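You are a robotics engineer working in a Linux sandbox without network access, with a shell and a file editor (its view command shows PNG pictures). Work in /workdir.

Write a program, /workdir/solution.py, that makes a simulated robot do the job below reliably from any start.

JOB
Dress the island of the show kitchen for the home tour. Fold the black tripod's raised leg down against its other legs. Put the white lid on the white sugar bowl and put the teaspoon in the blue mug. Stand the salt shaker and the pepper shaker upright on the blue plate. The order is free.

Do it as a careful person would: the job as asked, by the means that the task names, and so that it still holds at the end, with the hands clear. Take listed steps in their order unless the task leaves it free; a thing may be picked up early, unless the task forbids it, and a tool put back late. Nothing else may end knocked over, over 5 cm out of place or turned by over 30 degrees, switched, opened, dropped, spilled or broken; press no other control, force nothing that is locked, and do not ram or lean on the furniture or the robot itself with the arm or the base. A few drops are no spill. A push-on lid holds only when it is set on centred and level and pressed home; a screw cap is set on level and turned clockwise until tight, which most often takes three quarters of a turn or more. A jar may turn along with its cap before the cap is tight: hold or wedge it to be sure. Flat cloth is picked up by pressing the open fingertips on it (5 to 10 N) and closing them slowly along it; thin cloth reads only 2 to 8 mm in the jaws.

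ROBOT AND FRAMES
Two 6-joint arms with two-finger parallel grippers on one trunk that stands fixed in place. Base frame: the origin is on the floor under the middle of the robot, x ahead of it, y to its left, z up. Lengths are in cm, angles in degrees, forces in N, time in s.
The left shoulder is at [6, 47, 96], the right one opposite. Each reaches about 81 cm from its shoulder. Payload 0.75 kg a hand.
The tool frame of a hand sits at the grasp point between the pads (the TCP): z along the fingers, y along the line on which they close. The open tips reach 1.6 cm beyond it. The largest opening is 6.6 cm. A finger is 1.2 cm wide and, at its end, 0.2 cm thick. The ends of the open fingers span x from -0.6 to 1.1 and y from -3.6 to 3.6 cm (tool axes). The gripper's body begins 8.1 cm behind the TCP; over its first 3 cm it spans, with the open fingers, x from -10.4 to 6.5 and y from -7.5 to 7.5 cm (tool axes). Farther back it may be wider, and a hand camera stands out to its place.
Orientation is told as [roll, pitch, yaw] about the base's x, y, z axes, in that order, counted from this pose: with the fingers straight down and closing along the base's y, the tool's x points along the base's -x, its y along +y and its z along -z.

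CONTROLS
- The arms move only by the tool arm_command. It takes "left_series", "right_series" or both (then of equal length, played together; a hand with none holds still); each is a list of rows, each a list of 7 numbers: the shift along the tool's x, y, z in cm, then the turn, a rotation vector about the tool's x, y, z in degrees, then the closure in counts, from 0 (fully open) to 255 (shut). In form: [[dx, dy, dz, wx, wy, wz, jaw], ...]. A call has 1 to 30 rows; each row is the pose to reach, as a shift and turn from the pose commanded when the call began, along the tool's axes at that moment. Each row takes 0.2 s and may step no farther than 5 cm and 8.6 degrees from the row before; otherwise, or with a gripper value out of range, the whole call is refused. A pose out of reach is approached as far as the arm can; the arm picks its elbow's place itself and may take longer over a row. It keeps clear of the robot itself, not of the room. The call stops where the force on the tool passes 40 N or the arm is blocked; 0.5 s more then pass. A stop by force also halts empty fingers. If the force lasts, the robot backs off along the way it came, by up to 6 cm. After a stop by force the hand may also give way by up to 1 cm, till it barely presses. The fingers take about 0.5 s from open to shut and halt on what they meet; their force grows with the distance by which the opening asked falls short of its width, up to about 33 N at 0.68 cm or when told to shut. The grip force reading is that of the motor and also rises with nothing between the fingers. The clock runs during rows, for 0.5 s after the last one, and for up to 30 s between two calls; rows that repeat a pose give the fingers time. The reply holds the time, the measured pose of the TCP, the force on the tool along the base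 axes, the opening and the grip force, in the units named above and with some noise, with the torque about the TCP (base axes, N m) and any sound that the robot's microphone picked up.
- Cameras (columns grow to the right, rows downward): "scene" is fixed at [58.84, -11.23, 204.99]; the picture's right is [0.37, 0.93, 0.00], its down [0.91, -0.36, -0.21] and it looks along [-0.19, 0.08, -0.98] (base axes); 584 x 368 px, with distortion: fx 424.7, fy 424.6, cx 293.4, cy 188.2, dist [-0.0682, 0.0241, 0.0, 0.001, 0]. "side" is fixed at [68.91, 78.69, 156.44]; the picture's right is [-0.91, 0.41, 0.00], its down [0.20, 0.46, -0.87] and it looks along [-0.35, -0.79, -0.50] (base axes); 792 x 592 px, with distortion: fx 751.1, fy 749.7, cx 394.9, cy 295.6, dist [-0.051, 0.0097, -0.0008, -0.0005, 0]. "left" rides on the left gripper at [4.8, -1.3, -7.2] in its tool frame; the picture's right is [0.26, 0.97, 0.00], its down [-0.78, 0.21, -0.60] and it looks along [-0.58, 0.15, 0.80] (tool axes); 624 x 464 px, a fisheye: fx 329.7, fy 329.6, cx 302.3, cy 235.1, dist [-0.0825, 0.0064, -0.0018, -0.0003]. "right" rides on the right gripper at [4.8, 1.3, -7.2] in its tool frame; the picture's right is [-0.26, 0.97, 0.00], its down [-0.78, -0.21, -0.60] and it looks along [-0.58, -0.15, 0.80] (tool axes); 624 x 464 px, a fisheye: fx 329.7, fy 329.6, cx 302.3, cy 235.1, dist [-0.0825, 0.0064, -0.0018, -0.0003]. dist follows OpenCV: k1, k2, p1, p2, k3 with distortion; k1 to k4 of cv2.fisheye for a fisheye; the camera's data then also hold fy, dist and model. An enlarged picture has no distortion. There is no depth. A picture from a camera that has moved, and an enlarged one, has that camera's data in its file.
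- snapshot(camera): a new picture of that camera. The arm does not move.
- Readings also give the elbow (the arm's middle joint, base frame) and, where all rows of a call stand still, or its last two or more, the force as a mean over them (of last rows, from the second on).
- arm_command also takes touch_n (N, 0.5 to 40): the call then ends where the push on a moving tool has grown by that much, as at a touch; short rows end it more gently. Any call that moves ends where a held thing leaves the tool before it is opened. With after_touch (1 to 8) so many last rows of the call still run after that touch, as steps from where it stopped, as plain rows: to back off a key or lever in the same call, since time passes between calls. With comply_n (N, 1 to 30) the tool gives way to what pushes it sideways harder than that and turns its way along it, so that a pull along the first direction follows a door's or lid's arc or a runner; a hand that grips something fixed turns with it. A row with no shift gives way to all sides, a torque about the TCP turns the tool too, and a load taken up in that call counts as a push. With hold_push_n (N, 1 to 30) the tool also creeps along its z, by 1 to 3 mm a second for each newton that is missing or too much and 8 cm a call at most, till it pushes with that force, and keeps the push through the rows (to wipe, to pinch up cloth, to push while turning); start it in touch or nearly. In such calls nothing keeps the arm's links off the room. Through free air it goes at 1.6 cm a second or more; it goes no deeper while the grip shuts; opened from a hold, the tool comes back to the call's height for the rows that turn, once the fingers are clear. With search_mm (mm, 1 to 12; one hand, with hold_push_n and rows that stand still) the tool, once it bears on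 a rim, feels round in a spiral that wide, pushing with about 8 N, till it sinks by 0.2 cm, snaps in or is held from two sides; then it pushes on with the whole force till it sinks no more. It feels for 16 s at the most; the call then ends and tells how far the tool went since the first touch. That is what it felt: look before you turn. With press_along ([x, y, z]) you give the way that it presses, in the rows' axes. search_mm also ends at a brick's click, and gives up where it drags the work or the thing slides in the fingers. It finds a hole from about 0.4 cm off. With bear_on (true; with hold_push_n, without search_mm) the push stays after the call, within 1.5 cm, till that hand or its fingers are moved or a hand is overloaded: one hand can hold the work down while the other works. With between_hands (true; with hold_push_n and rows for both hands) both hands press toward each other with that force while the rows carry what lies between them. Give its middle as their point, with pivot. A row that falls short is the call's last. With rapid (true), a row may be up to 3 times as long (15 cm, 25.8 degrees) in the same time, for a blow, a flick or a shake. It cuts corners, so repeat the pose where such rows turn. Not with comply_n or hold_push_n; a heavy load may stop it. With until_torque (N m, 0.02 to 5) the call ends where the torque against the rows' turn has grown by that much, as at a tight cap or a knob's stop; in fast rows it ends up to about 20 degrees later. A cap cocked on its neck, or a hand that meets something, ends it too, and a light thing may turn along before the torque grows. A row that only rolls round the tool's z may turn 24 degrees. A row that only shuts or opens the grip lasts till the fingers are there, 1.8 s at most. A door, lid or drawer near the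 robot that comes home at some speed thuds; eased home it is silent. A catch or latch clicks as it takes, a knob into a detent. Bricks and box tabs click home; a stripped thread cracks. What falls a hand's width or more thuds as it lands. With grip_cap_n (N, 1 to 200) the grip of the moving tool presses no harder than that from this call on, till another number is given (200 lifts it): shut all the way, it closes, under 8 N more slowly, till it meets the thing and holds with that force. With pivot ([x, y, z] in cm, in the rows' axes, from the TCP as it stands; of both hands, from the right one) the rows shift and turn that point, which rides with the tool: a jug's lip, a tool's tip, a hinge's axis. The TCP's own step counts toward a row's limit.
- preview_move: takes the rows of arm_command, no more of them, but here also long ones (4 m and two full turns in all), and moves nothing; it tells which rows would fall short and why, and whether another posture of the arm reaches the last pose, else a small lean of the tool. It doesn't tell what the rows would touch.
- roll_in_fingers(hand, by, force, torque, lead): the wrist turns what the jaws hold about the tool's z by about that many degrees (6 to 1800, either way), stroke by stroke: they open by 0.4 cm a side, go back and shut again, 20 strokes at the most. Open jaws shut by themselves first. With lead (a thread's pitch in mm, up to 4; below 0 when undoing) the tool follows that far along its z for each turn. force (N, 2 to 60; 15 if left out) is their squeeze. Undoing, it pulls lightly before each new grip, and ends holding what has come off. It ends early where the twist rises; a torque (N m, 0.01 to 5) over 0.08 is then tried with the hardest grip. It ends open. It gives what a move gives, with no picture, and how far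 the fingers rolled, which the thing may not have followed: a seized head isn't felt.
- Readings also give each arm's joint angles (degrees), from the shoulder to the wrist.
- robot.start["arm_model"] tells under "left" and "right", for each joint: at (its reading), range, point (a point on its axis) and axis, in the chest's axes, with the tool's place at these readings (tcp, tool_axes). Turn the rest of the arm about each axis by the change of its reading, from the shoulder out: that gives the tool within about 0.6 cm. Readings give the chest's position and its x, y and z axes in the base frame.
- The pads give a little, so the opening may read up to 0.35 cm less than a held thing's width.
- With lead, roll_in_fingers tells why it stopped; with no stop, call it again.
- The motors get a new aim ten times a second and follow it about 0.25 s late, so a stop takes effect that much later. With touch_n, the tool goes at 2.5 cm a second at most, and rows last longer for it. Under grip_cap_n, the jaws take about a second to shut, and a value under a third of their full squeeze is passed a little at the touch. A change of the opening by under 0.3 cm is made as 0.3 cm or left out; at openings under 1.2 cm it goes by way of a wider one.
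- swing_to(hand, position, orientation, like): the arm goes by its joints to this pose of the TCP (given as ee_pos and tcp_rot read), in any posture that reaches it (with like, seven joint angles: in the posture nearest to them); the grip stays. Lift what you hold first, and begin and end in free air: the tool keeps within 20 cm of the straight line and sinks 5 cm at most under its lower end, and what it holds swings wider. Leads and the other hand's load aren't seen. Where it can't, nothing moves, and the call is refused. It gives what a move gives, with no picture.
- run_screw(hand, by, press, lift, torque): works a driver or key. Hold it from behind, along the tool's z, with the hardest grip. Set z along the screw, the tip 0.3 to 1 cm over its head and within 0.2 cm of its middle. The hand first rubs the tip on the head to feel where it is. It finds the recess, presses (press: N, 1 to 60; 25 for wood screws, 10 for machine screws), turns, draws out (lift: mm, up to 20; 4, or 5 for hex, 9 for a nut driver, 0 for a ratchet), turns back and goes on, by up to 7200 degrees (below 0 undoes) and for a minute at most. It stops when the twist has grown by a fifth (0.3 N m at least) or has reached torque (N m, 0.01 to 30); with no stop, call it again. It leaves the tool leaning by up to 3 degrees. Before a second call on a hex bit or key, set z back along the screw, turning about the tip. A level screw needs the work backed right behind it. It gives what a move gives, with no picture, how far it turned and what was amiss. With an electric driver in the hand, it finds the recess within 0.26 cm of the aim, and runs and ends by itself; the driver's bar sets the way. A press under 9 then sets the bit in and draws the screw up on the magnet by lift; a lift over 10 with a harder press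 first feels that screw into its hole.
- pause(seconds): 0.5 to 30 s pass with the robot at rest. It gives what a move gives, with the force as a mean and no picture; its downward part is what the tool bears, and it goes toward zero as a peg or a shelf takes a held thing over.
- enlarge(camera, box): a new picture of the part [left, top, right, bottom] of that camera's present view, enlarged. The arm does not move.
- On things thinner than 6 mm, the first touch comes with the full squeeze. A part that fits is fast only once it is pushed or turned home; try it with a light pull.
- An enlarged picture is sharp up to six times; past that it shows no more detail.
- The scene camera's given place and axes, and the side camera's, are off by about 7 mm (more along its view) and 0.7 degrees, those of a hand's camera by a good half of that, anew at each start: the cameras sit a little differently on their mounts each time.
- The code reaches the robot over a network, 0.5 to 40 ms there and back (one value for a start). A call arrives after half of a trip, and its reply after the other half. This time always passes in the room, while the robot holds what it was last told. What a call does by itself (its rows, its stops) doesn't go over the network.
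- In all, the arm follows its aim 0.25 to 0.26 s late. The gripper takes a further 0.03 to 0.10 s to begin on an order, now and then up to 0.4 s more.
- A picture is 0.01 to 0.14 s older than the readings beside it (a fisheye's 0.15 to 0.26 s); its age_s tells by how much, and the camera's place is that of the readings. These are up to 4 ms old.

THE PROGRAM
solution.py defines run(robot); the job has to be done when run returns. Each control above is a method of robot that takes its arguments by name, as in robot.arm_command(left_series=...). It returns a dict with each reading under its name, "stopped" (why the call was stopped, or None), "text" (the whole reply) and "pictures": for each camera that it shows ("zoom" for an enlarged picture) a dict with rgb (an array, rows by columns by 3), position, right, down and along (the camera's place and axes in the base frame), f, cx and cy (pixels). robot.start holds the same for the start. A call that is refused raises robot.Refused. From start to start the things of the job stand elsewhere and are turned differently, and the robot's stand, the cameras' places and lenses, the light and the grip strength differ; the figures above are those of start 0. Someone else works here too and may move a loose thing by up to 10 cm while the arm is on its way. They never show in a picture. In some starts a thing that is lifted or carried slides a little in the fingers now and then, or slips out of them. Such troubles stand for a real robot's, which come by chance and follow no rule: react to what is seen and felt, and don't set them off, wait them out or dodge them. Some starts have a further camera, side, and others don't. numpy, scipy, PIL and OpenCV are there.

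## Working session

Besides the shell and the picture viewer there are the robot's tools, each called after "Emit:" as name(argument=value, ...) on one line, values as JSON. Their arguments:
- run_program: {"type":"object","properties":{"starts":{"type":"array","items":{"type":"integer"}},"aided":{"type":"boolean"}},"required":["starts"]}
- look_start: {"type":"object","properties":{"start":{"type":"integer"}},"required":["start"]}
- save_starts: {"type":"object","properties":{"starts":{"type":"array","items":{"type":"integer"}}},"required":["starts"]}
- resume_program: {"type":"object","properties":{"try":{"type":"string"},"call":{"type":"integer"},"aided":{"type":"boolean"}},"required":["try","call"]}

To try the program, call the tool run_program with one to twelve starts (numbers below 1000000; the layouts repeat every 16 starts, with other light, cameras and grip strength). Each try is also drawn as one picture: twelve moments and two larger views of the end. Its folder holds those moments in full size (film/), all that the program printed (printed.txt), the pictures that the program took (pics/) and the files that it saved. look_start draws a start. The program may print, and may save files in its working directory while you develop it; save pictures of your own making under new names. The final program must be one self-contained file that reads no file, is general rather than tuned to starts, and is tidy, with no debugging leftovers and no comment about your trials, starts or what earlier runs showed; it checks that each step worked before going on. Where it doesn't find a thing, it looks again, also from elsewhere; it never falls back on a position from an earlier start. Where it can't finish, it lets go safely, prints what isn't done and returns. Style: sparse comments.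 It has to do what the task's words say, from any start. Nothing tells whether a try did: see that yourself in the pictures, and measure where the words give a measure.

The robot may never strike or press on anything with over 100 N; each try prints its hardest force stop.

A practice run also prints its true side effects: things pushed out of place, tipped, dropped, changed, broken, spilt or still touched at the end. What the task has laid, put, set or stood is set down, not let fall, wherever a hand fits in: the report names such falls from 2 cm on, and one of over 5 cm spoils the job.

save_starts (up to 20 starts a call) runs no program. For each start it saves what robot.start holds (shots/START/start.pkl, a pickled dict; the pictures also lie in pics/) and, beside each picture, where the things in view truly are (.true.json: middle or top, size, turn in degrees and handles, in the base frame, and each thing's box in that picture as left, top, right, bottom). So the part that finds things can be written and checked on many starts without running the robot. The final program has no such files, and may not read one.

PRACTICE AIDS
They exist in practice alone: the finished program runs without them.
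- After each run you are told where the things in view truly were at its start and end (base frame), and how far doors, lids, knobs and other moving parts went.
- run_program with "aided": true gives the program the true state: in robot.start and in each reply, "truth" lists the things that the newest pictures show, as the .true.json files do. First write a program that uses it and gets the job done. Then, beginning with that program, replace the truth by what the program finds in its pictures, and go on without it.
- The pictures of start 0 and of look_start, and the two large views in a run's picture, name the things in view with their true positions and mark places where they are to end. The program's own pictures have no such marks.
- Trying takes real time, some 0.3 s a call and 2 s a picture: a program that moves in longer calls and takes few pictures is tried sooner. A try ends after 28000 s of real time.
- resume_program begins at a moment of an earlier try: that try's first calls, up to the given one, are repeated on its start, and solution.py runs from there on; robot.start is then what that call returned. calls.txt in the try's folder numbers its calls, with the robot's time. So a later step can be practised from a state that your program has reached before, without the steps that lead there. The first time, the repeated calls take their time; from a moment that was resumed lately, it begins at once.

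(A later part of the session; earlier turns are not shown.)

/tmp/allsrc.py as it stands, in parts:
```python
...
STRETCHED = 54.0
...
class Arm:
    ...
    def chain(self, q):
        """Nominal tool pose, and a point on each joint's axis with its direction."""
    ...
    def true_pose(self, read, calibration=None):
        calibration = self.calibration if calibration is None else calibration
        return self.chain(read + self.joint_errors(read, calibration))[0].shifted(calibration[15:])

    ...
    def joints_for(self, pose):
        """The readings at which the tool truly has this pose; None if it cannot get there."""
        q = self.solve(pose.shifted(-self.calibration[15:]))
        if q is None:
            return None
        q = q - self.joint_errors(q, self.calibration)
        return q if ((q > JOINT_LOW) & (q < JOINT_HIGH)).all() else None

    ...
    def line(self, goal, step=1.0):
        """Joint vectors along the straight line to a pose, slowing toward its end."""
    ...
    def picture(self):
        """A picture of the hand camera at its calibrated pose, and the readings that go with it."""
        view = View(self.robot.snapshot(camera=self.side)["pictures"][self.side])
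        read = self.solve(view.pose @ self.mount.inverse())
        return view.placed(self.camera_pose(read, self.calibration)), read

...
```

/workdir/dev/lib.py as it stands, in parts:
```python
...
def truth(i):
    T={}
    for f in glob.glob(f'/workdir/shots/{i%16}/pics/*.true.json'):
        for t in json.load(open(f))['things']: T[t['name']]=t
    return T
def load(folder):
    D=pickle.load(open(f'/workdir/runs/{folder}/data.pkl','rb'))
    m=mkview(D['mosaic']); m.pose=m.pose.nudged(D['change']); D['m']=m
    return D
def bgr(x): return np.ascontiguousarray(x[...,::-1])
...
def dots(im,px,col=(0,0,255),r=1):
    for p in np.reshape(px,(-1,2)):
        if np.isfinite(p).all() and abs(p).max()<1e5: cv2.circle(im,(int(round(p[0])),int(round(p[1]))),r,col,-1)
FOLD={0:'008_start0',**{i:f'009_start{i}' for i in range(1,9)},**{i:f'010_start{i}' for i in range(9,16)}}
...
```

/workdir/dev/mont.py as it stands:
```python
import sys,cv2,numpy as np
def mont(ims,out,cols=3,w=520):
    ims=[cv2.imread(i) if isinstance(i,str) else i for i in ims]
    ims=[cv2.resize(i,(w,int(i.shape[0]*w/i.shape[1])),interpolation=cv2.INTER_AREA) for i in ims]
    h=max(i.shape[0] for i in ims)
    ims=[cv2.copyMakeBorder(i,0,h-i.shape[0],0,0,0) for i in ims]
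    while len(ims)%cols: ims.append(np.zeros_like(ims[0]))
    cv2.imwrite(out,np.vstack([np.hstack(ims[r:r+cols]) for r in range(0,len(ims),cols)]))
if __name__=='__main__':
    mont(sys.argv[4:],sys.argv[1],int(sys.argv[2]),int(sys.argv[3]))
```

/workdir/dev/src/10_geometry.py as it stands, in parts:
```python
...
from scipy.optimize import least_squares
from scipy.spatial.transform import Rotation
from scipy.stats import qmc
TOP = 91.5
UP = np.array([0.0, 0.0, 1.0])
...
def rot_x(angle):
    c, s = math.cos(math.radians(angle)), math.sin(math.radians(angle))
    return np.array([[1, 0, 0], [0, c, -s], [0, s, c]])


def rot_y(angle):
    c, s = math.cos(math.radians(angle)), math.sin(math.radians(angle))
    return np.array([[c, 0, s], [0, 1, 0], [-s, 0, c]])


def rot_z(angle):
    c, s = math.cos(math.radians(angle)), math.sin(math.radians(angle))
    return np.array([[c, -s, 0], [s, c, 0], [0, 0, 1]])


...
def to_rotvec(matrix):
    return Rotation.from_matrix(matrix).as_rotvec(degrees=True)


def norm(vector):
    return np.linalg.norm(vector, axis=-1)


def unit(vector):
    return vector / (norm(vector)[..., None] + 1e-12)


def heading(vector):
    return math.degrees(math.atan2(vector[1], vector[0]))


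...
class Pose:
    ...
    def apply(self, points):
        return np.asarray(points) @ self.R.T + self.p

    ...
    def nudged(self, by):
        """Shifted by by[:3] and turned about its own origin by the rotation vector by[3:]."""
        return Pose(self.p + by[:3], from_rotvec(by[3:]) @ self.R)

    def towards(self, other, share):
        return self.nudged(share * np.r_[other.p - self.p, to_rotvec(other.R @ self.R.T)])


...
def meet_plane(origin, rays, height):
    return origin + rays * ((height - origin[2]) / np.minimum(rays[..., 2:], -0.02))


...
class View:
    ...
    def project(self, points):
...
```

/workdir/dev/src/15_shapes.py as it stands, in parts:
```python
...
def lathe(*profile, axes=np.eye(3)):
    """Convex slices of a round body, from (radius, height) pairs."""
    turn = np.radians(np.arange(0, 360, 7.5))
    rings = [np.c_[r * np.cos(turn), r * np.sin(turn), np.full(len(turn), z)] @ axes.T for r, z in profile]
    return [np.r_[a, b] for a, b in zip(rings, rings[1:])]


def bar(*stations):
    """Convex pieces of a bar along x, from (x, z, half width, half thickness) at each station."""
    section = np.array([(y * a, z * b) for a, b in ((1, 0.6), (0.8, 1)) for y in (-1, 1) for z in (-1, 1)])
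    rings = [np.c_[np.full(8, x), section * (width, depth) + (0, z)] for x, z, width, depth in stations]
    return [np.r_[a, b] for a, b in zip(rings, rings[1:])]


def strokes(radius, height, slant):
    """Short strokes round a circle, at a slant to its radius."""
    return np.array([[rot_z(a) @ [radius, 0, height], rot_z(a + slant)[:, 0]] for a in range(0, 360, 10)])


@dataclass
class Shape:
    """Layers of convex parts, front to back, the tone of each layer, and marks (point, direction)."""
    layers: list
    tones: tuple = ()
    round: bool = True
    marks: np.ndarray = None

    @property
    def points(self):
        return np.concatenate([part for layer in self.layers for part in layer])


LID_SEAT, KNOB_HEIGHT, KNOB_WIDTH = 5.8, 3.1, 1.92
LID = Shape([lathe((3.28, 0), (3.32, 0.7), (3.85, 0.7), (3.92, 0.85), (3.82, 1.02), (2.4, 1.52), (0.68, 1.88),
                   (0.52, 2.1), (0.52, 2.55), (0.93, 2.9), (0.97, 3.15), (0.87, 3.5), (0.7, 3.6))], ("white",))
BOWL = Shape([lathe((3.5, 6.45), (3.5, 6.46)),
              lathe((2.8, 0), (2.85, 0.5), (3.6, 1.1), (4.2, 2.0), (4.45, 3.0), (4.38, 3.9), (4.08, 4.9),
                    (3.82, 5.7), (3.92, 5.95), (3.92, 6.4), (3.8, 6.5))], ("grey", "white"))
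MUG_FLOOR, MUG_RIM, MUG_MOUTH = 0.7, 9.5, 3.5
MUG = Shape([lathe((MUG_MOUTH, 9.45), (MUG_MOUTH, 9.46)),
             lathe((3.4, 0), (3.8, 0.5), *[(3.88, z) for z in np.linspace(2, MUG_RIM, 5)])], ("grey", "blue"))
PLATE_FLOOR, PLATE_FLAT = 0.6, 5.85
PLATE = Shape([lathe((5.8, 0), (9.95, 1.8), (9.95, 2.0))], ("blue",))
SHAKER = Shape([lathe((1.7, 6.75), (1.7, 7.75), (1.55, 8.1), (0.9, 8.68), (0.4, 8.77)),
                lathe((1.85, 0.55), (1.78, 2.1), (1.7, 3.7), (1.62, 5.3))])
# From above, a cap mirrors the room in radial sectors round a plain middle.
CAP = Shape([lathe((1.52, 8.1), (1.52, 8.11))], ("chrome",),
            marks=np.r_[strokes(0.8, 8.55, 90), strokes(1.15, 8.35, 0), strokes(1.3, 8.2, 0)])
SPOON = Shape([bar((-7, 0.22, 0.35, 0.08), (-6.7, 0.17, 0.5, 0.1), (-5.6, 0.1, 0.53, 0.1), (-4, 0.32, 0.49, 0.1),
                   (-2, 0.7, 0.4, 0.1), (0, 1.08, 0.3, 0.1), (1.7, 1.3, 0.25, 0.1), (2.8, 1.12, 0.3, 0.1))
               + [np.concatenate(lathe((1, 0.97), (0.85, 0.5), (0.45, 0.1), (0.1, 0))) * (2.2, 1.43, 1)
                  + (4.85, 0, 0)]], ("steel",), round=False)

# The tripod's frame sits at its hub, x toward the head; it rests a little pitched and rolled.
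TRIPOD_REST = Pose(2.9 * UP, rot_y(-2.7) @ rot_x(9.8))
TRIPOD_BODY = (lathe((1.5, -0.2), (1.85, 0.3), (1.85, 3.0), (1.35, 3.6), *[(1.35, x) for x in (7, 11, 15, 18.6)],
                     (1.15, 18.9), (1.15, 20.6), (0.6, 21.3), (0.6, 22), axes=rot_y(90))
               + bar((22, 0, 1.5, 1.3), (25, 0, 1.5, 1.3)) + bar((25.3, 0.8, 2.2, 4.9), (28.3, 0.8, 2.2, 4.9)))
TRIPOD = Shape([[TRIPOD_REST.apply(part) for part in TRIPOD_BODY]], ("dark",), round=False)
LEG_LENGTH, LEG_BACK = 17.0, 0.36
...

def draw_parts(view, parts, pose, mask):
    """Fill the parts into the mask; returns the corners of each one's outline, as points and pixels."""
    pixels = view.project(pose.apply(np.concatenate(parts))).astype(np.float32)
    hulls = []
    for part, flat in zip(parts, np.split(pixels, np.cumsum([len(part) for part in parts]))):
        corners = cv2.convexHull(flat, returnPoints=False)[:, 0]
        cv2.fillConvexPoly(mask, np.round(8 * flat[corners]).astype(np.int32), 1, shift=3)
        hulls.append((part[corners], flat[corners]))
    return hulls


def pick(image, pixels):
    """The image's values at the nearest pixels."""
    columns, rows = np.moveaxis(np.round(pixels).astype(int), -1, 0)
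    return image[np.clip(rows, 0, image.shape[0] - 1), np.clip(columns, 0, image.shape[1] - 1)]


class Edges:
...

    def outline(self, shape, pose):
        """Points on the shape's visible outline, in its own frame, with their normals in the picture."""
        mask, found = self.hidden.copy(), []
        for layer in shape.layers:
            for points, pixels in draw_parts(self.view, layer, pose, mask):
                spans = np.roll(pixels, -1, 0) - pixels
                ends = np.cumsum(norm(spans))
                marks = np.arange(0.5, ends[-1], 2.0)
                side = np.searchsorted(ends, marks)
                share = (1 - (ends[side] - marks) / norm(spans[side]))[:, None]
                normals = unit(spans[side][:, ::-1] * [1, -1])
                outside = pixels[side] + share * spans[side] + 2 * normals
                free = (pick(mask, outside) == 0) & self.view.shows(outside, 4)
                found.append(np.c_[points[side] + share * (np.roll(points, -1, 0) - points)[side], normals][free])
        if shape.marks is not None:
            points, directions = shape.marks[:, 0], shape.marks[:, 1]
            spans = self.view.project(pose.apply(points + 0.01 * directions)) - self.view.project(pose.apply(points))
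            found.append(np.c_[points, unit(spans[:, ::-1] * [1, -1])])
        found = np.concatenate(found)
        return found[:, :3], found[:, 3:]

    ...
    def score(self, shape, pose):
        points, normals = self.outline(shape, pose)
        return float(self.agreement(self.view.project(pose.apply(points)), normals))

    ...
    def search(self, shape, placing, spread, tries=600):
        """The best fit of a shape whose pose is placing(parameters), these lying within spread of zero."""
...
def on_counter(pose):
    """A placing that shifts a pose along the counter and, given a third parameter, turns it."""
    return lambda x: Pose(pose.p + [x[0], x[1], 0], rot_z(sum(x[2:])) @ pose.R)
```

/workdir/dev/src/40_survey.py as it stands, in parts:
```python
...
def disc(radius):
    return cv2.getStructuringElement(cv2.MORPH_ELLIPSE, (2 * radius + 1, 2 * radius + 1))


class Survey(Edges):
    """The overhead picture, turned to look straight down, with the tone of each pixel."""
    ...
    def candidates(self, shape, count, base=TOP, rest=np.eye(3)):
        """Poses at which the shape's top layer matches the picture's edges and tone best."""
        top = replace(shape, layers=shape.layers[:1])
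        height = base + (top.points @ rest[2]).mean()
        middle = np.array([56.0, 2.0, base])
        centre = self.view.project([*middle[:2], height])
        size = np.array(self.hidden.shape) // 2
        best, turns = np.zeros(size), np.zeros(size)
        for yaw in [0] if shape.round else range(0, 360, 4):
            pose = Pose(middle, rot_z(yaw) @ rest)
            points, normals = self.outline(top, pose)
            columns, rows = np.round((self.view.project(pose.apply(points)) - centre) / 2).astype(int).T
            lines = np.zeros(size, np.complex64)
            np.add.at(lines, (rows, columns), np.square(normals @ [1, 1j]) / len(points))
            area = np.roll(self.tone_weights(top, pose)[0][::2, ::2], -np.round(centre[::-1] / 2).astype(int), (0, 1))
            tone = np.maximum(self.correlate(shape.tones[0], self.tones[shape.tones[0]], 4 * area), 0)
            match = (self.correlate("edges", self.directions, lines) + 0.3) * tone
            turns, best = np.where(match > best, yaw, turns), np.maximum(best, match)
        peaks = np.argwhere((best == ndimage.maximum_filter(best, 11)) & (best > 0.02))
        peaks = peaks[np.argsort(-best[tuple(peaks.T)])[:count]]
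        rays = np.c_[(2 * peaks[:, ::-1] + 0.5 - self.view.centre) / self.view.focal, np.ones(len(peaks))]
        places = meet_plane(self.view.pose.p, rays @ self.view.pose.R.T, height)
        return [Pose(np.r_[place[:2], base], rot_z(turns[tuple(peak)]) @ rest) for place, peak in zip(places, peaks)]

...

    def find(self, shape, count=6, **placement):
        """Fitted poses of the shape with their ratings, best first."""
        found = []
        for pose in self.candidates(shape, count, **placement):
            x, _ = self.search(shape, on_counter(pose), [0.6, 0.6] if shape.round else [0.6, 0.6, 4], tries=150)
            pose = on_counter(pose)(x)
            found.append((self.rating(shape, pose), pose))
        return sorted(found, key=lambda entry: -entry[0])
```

```bash
cd /workdir; cp dev/src/30_route.py dev/old_route.py; cat > dev/src/30_route.py <<'EOF'


# ---------------------------------------------------------------- keeping clear

# Cross-sections of a finger: tool z, lowest and highest x, inner and outer y beyond half the gap.
FINGER = np.array([[1.6, -0.25, 0.85, 0.0, 0.25], [0.0, -0.9, 1.25, 0.1, 0.8], [-2.0, -1.6, 1.7, 0.25, 1.75],
                   [-4.0, -2.35, 2.6, 0.4, 2.5], [-5.5, -2.75, 2.75, 0.5, 2.65], [-7.0, -2.1, 2.1, 0.5, 2.65]])


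def box_points(*ranges, spacing=1.5):
    axes = [np.linspace(low, high, math.ceil((high - low) / spacing) + 1) for low, high in ranges]
    points = np.array(list(itertools.product(*axes)))
    return points[(points[..., None] == np.array(ranges)).any((1, 2))]


HAND_PARTS = [box_points((-2.2, 2.2), (-7.6, 7.6), (-10, -7), spacing=2.2),
              box_points((-3.4, 3.4), (-2.6, 2.6), (-22, -10), spacing=2.6),
              box_points((-11, -5), (-2.5, 2.5), (-14, -9), spacing=2.5),
              box_points((4.2, 6.4), (-2.3, 2.3), (-8.8, -7.0), spacing=2.3)]


def finger_parts(gap):
    depths = np.r_[1.6, 0.8, np.arange(0, -7.1, -1)]
    sections = list(zip(depths, *(np.interp(-depths, -FINGER[:, 0], FINGER[:, k]) for k in range(1, 5))))
    parts = []
    for side in (-1, 1):
        rings = [[[x, side * (gap / 2 + y), z] for x in (x0, x1) for y in (y0, y1)] for z, x0, x1, y0, y1 in sections]
        parts += [np.array(a + b) for a, b in zip(rings, rings[1:])]
    return parts


def hand_points(gap):
    return np.unique(np.concatenate(HAND_PARTS + finger_parts(gap)), axis=0)


class Obstacles:
    """Upright posts (x, y, radius, top) on a level floor."""

    def __init__(self, posts=(), floor=TOP):
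        self.posts, self.floor = np.reshape(posts, (-1, 4)), floor

    def __add__(self, other):
        return Obstacles(np.r_[self.posts, other.posts], max(self.floor, other.floor))

    @classmethod
    def around(cls, shape, pose):
        parts = [pose.apply(part) for layer in shape.layers for part in layer] + list(map(pose.apply, shape.unseen))
        middles = [(part.min(0) + part.max(0))[:2] / 2 for part in parts]
        return cls([[*c, norm(part[:, :2] - c).max(), part[:, 2].max()] for c, part in zip(middles, parts)])

    def gaps(self, points):
        """How far each point is beside, and above, each post."""
        return cdist(points[:, :2], self.posts[:, :2]) - self.posts[:, 2], points[:, 2:] - self.posts[:, 3]

    def clearance(self, points, floor=True):
        beside, above = self.gaps(points)
        apart = np.hypot(np.maximum(beside, 0), np.maximum(above, 0)) + np.minimum(np.maximum(beside, above), 0)
        return apart.min(initial=points[:, 2].min() - self.floor if floor else np.inf)

    def rise_needed(self, points, margin):
        beside, above = self.gaps(points)
        return (margin - above)[beside < margin].max(initial=max(self.floor + margin - points[:, 2].min(), 0))


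def swept_points(arm, q, outline):
    """The outline that rides with the tool, and the underside of the forearm."""
    _, joints, axes = arm.chain(q)
    forearm = np.linspace(joints[2], joints[3], 9)[:, None] + 2.5 * np.outer((-1, 0, 1), axes[2]) - 3.5 * UP
    return np.r_[arm.true_pose(q).apply(outline), forearm.reshape(-1, 3)]


def joint_path(arm, start, end):
    count = math.ceil(max(np.abs(end - start).max() / 6, norm(arm.true_pose(end).p - arm.true_pose(start).p) / 2, 1))
    return list(np.linspace(start, end, count + 1)[1:])


def straight_path(arm, start, end):
    a, b = arm.true_pose(start), arm.true_pose(end)
    count = math.ceil(max(norm(b.p - a.p) / 1.5, norm(to_rotvec(b.R @ a.R.T)) / 4, 1))
    path = [arm.joints_for(a.towards(b, (k + 1) / count)) for k in range(count - 1)] + [end]
    smooth = all(q is not None for q in path) and np.abs(np.diff([start] + path, axis=0)).max() < 25
    return path if smooth else None


def raised(arm, q, rise):
    """Joints that hold the tool this much higher, drawn in or tipped up where needed."""
    if rise < 0.05:
        return q
    pose = arm.true_pose(q)
    out = unit((pose.p - arm.shoulder) * [1, 1, 0])
    for tip, back in itertools.product((0, 5, 10, 20, 35, -10), (0, 1, 2, 4, 7)):
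        higher = arm.joints_for(pose.nudged(np.r_[UP * rise - back * out, tip * np.cross(out, UP)]))
        if higher is not None and higher[2] > min(q[2], STRETCHED) - 8 and np.abs(higher - q).max() < 90:
            return higher
    return None


def route(arm, start, end, obstacles, outline, margin=1.8, level=False):
    """A way between two joint vectors that rises only as far as it must; with level, in a straight line."""
    way = (straight_path if level else joint_path)(arm, start, end)
    if way is None:
        return None
    way = [start] + way
    clouds = [swept_points(arm, q, outline) for q in way]
    ends = [min(margin, obstacles.clearance(clouds[k])) for k in (0, -1)]
    travel = np.r_[0, np.cumsum(norm(np.diff(clouds, axis=0)).max(1))]
    margins = np.minimum(margin, np.minimum(ends[0] + 0.4 * travel, ends[1] + 0.4 * (travel[-1] - travel)))
    for extra in (-0.1, 0.8, 2.0):
        rises = np.array([obstacles.rise_needed(cloud, m + extra) for cloud, m in zip(clouds, margins)])
        rises = (ndimage.maximum_filter1d(rises, 3) - 0.8 * np.abs(travel - travel[:, None])).max(1)
        stops = [start] + [raised(arm, q, rise) for q, rise in zip(way, rises)] + [end]
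        if any(q is None for q in stops):
            return None
        path = [q for a, b in zip(stops, stops[1:]) for q in straight_path(arm, a, b) or joint_path(arm, a, b)]
        if min(obstacles.clearance(swept_points(arm, q, outline)) for q in path) > min(*ends, 0.7 * margin) - 0.2:
            return path
    return None
EOF
python - <<'EOF'
p='/workdir/dev/src/10_geometry.py'; s=open(p).read()
s=s.replace("from scipy.spatial.transform","from scipy.spatial.distance import cdist\nfrom scipy.spatial.transform")
open(p,'w').write(s)
p='/workdir/dev/src/15_shapes.py'; s=open(p).read()
a=s.index("@dataclass\nclass Shape"); b=s.index("def draw_parts")
s=s[:a]+'''@dataclass
class Shape:
    """Layers of convex parts, front to back, and the tone of each layer.

    Marks are strokes (point, direction) within the outline; unseen parts only stand in the way.
    """
    layers: list
    tones: tuple = ()
    round: bool = True
    marks: np.ndarray = None
    unseen: list = field(default_factory=list)

    @property
    def parts(self):
        return [part for layer in self.layers for part in layer]

    @property
    def points(self):
        return np.concatenate(self.parts + self.unseen)


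LID_SEAT, KNOB_HEIGHT = 5.8, 3.1
LID = Shape([lathe((3.28, 0), (3.32, 0.7), (3.85, 0.7), (3.92, 0.85), (3.82, 1.02), (2.4, 1.52), (0.68, 1.88),
                   (0.52, 2.1), (0.52, 2.55), (0.93, 2.9), (0.97, 3.15), (0.87, 3.5), (0.7, 3.6))], ("white",))
BOWL = Shape([lathe((3.5, 6.45), (3.5, 6.46)),
              lathe((2.8, 0), (2.85, 0.5), (3.6, 1.1), (4.2, 2.0), (4.45, 3.0), (4.38, 3.9), (4.08, 4.9),
                    (3.82, 5.7), (3.92, 5.95), (3.92, 6.4), (3.8, 6.5))], ("grey", "white"))
COVERED_BOWL = Shape([[part + LID_SEAT * UP for part in LID.layers[0]], BOWL.layers[1]], ("white",))

MUG_FLOOR, MUG_RIM, MUG_MOUTH = 0.7, 9.5, 3.5
MUG_HANDLE = bar((3.9, 7.8, 0.6, 0.5), (5.8, 7.9, 0.6, 0.5), (7.3, 6.3, 0.6, 1.3))
MUG = Shape([lathe((MUG_MOUTH, 9.45), (MUG_MOUTH, 9.46)),
             lathe((3.4, 0), (3.8, 0.5), *[(3.88, z) for z in np.linspace(2, MUG_RIM, 5)])], ("grey", "blue"),
            unseen=MUG_HANDLE)

PLATE_FLOOR, PLATE_FLAT = 0.6, 5.85
PLATE = Shape([lathe((5.8, 0), (9.95, 1.8), (9.95, 2.0))], ("blue",))

SHAKER_RADIUS = 2.1
SHAKER = Shape([lathe((1.7, 6.75), (1.7, 7.75), (1.55, 8.1), (0.9, 8.68), (0.4, 8.77)),
                lathe((1.85, 0.55), (1.78, 2.1), (1.7, 3.7), (1.62, 5.3))],
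               unseen=lathe((SHAKER_RADIUS, 0), (2.0, 3), (1.85, 5.8)))
# From above, a cap mirrors the room in radial sectors round a plain middle.
CAP = Shape([lathe((1.52, 8.1), (1.52, 8.11))], ("chrome",),
            marks=np.r_[strokes(0.8, 8.55, 90), strokes(1.15, 8.35, 0), strokes(1.3, 8.2, 0)])

SPOON_HANDLE = np.array([(-7, 0.22, 0.35, 0.08), (-6.7, 0.17, 0.5, 0.1), (-5.6, 0.1, 0.53, 0.1), (-4, 0.32, 0.49, 0.1),
                         (-2, 0.7, 0.4, 0.1), (0, 1.08, 0.3, 0.1), (1.7, 1.3, 0.25, 0.1), (2.8, 1.12, 0.3, 0.1)])
SPOON_BOWL = np.concatenate(lathe((1, 0.97), (0.85, 0.5), (0.45, 0.1), (0.1, 0))) * (2.2, 1.43, 1) + (4.85, 0, 0)
SPOON = Shape([bar(*SPOON_HANDLE) + [SPOON_BOWL]], ("steel",), round=False)

# The tripod's frame lies under its hub, x toward the head; it rests a little pitched and rolled.
TRIPOD_REST = Pose(2.9 * UP, rot_y(-2.7) @ rot_x(9.8))
LEG_LENGTH, LEG_BACK = 17.0, 0.36
LEG = Shape([bar(*[(-x, 0, 0.97, LEG_BACK) for x in np.linspace(0.5, LEG_LENGTH, 12)])], round=False)


def leg_pose(opening, roll=0.0):
    """A leg's frame on the tripod: at its hinge, y along the hinge, the leg along -x, z out of its back."""
    return TRIPOD_REST @ Pose(np.zeros(3), rot_x(roll)) @ Pose(1.43 * UP, rot_y(opening))


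TRIPOD_BODY = lathe((1.5, -0.2), (1.85, 0.3), (1.85, 3.0), (1.35, 3.6), *[(1.35, x) for x in np.linspace(6, 18.6, 6)],
                    (1.15, 18.9), (1.15, 20.6), (0.6, 21.3), (0.6, 22), axes=rot_y(90))
TRIPOD_HEAD = bar((22, 0, 1.5, 1.3), (25, 0, 1.5, 1.3)) + bar((25.3, 0.8, 2.2, 4.9), (28.3, 0.8, 2.2, 4.9))
TRIPOD = Shape([[TRIPOD_REST.apply(part) for part in TRIPOD_BODY + TRIPOD_HEAD]
                + [leg_pose(*leg).apply(part) for leg in ((7.7, -120), (2.2, 120)) for part in LEG.parts]],
               ("dark",), round=False, unseen=[part + (23.4, 3, 0) for part in lathe((1.6, 3), (1.6, 5.5))])


'''+s[b:]
s=s.replace('''    def outline(self, shape, pose):
        """Points on the shape's visible outline, in its own frame, with their normals in the picture."""
        mask, found = self.hidden.copy(), []''','''    def outline(self, shape, pose):
        """Points on the shape's visible outline, in its own frame, with their normals in the picture."""
        mask, found = self.hidden.copy(), [np.zeros((0, 5))]''')
open(p,'w').write(s)
p='/workdir/dev/src/40_survey.py'; s=open(p).read()
s=s.replace("(top.points @ rest[2]).mean()","(np.concatenate(top.parts) @ rest[2]).mean()")
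a=s.index("    def find(")
s=s[:a]+'''    def find(self, shape, least, count=5, **placement):
        """The poses at which the shape is rated above least, best first."""
        rated = []
        for pose in self.candidates(shape, count, **placement):
            x, _ = self.search(shape, on_counter(pose), [0.6, 0.6] if shape.round else [0.6, 0.6, 4], tries=150)
            rated.append((self.rating(shape, on_counter(pose)(x)), on_counter(pose)(x)))
        found = []
        for rating, pose in sorted(rated, key=lambda entry: -entry[0]):
            if rating > least and all(norm(pose.p - other.p) > 3.5 for other in found):
                found.append(pose)
        return found

    def claim(self, shape, pose):
        """Keep what has been recognised from being taken for a small steel thing as well."""
        covered = np.zeros_like(self.hidden)
        draw_parts(self.view, shape.parts, pose, covered)
        for tone in ("steel", "chrome"):
            self.tones[tone] = self.tones[tone] * (1 - cv2.dilate(covered, disc(2)))
            self.spectra.pop(tone, None)

    def first(self, shape, least):
        for pose in self.find(shape, least):
            self.claim(shape, pose)
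            return pose
        return None

    def handle_turn(self, mug):
        def blueness(yaw):
            handle = mug.p + np.array([[r, 0, 8.2] for r in np.arange(4.2, 6.6, 0.2)]) @ rot_z(yaw).T
            return (pick(self.tones["blue"], self.view.project(handle)).mean()
                    + self.score(Shape([MUG_HANDLE]), Pose(mug.p, rot_z(yaw))))

        return rot_z(max(range(0, 360, 4), key=blueness))

    def leg_opening(self, tripod):
        """How far the upper leg stands open, and its roll about the tripod's body."""
        def fit(angles):
            return self.score(LEG, tripod @ leg_pose(*angles))

        return max(itertools.product(range(0, 54, 2), range(-8, 9, 2)), key=fit)


@dataclass
class Things:
    """Where everything is; None or missing where it has not been found."""
    tripod: Pose = None
    leg: tuple = None
    lid: Pose = None
    bowl: Pose = None
    covered: bool = False
    mug: Pose = None
    spoon: Pose = None
    plate: Pose = None
    shakers: list = field(default_factory=list)

    def on_plate(self, shaker):
        return self.plate is not None and norm((shaker.p - self.plate.p)[:2]) < PLATE_FLAT - SHAKER_RADIUS + 0.4

    def obstacles(self, *without):
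        things = [(TRIPOD, self.tripod), (LID, self.lid), (COVERED_BOWL if self.covered else BOWL, self.bowl),
                  (MUG, self.mug), (SPOON, self.spoon), (PLATE, self.plate), *[(SHAKER, s) for s in self.shakers]]
        if self.tripod and self.leg:
            things.append((LEG, self.tripod @ leg_pose(*self.leg)))
        return sum((Obstacles.around(shape, pose) for shape, pose in things
                    if pose and all(pose is not other for other in without)), Obstacles())


def find_things(survey):
    things = Things(tripod=survey.first(TRIPOD, 0.35), mug=survey.first(MUG, 0.15), bowl=survey.first(BOWL, 0.45))
    if things.tripod:
        things.leg = survey.leg_opening(things.tripod)
        survey.claim(LEG, things.tripod @ leg_pose(*things.leg))
    if things.mug:
        things.mug = Pose(things.mug.p, survey.handle_turn(things.mug))
    if things.bowl:
        things.lid = survey.first(LID, 0.55)
    else:
        things.bowl = survey.first(COVERED_BOWL, 0.5)
        things.covered = things.bowl is not None
    things.plate = next(iter(survey.find(PLATE, 0.4, count=2)), None)
    things.spoon = survey.first(SPOON, 0.38)
    for cap in survey.find(CAP, 0.14, count=8)[:2]:
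        if things.on_plate(cap):
            top = cap.p + 8.1 * UP
            cap = Pose(meet_plane(survey.view.pose.p, top - survey.view.pose.p, top[2] + PLATE_FLOOR) - 8.1 * UP)
        things.shakers.append(cap)
    return things
'''
open(p,'w').write(s)
EOF
cat > /tmp/a.py <<'EOF'
import sys,time; sys.path.insert(0,'/workdir/dev')
from lib import *
t0=time.time(); ims=[]; A={}
for i in range(16):
    D=load(FOLD[i]); T=truth(i); S=Survey(D['m']); th=find_things(S); A[i]=th
    print(i,th.leg,round(S.rating(TRIPOD,th.tripod),2),round(heading(th.tripod.R[:,0]),1),'mug',round(heading(th.mug.R[:,0])),T.get('mug',T.get('mug blue'))['yaw'],len(th.shakers),th.spoon is not None,th.lid is not None,th.plate is not None,round(time.time()-t0))
    if i in(1,3,9,14):
        im=bgr(S.view.rgb).copy()
        dots(im,S.view.project(th.tripod.apply(S.outline(TRIPOD,th.tripod)[0][::2])))
        L=th.tripod@leg_pose(*th.leg); dots(im,S.view.project(L.apply(S.outline(LEG,L)[0][::2])),(0,255,0))
        c=S.view.project(th.tripod.p).astype(int); ims.append(im[max(c[1]-190,0):c[1]+340,c[0]-110:c[0]+90])
pickle.dump(A,open('dev/things.pkl','wb'))
mont(ims,'dev/m.png',4,400)
EOF
python /tmp/a.py
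```

```text
0 (46, 0) 0.53 6.3 mug -92 -94.0 2 True True True 12
1 (44, 0) 0.55 7.4 mug -92 -92.0 2 True True True 25
2 (44, 2) 0.51 7.0 mug 148 149.0 2 True True True 38
3 (40, 2) 0.53 6.2 mug 144 145.0 2 True True True 51
4 (38, 2) 0.53 7.5 mug -60 -60.0 2 True True True 64
5 (2, 4) 0.36 -90.5 mug -108 -109.0 2 True True True 77
6 (46, 0) 0.46 6.9 mug 108 -95.0 2 True True True 89
7 (42, 2) 0.5 5.8 mug -116 -116.0 2 True True True 103
8 (36, 4) 0.54 7.6 mug 96 -121.0 2 True True True 116
9 (52, -2) 0.54 6.3 mug -80 -81.0 2 True True True 129
10 (52, -2) 0.52 7.2 mug -88 -90.0 2 True True True 142
11 (42, 2) 0.52 6.9 mug 96 -97.0 2 True True True 154
12 (52, 0) 0.56 6.2 mug -100 -102.0 2 True True True 166
13 (2, 4) 0.38 -90.6 mug -64 -62.0 2 True True True 179
14 (30, 6) 0.52 7.1 mug 76 -74.0 2 True True True 194
15 (40, 2) 0.53 6.9 mug 88 88.0 2 True True True 208
```

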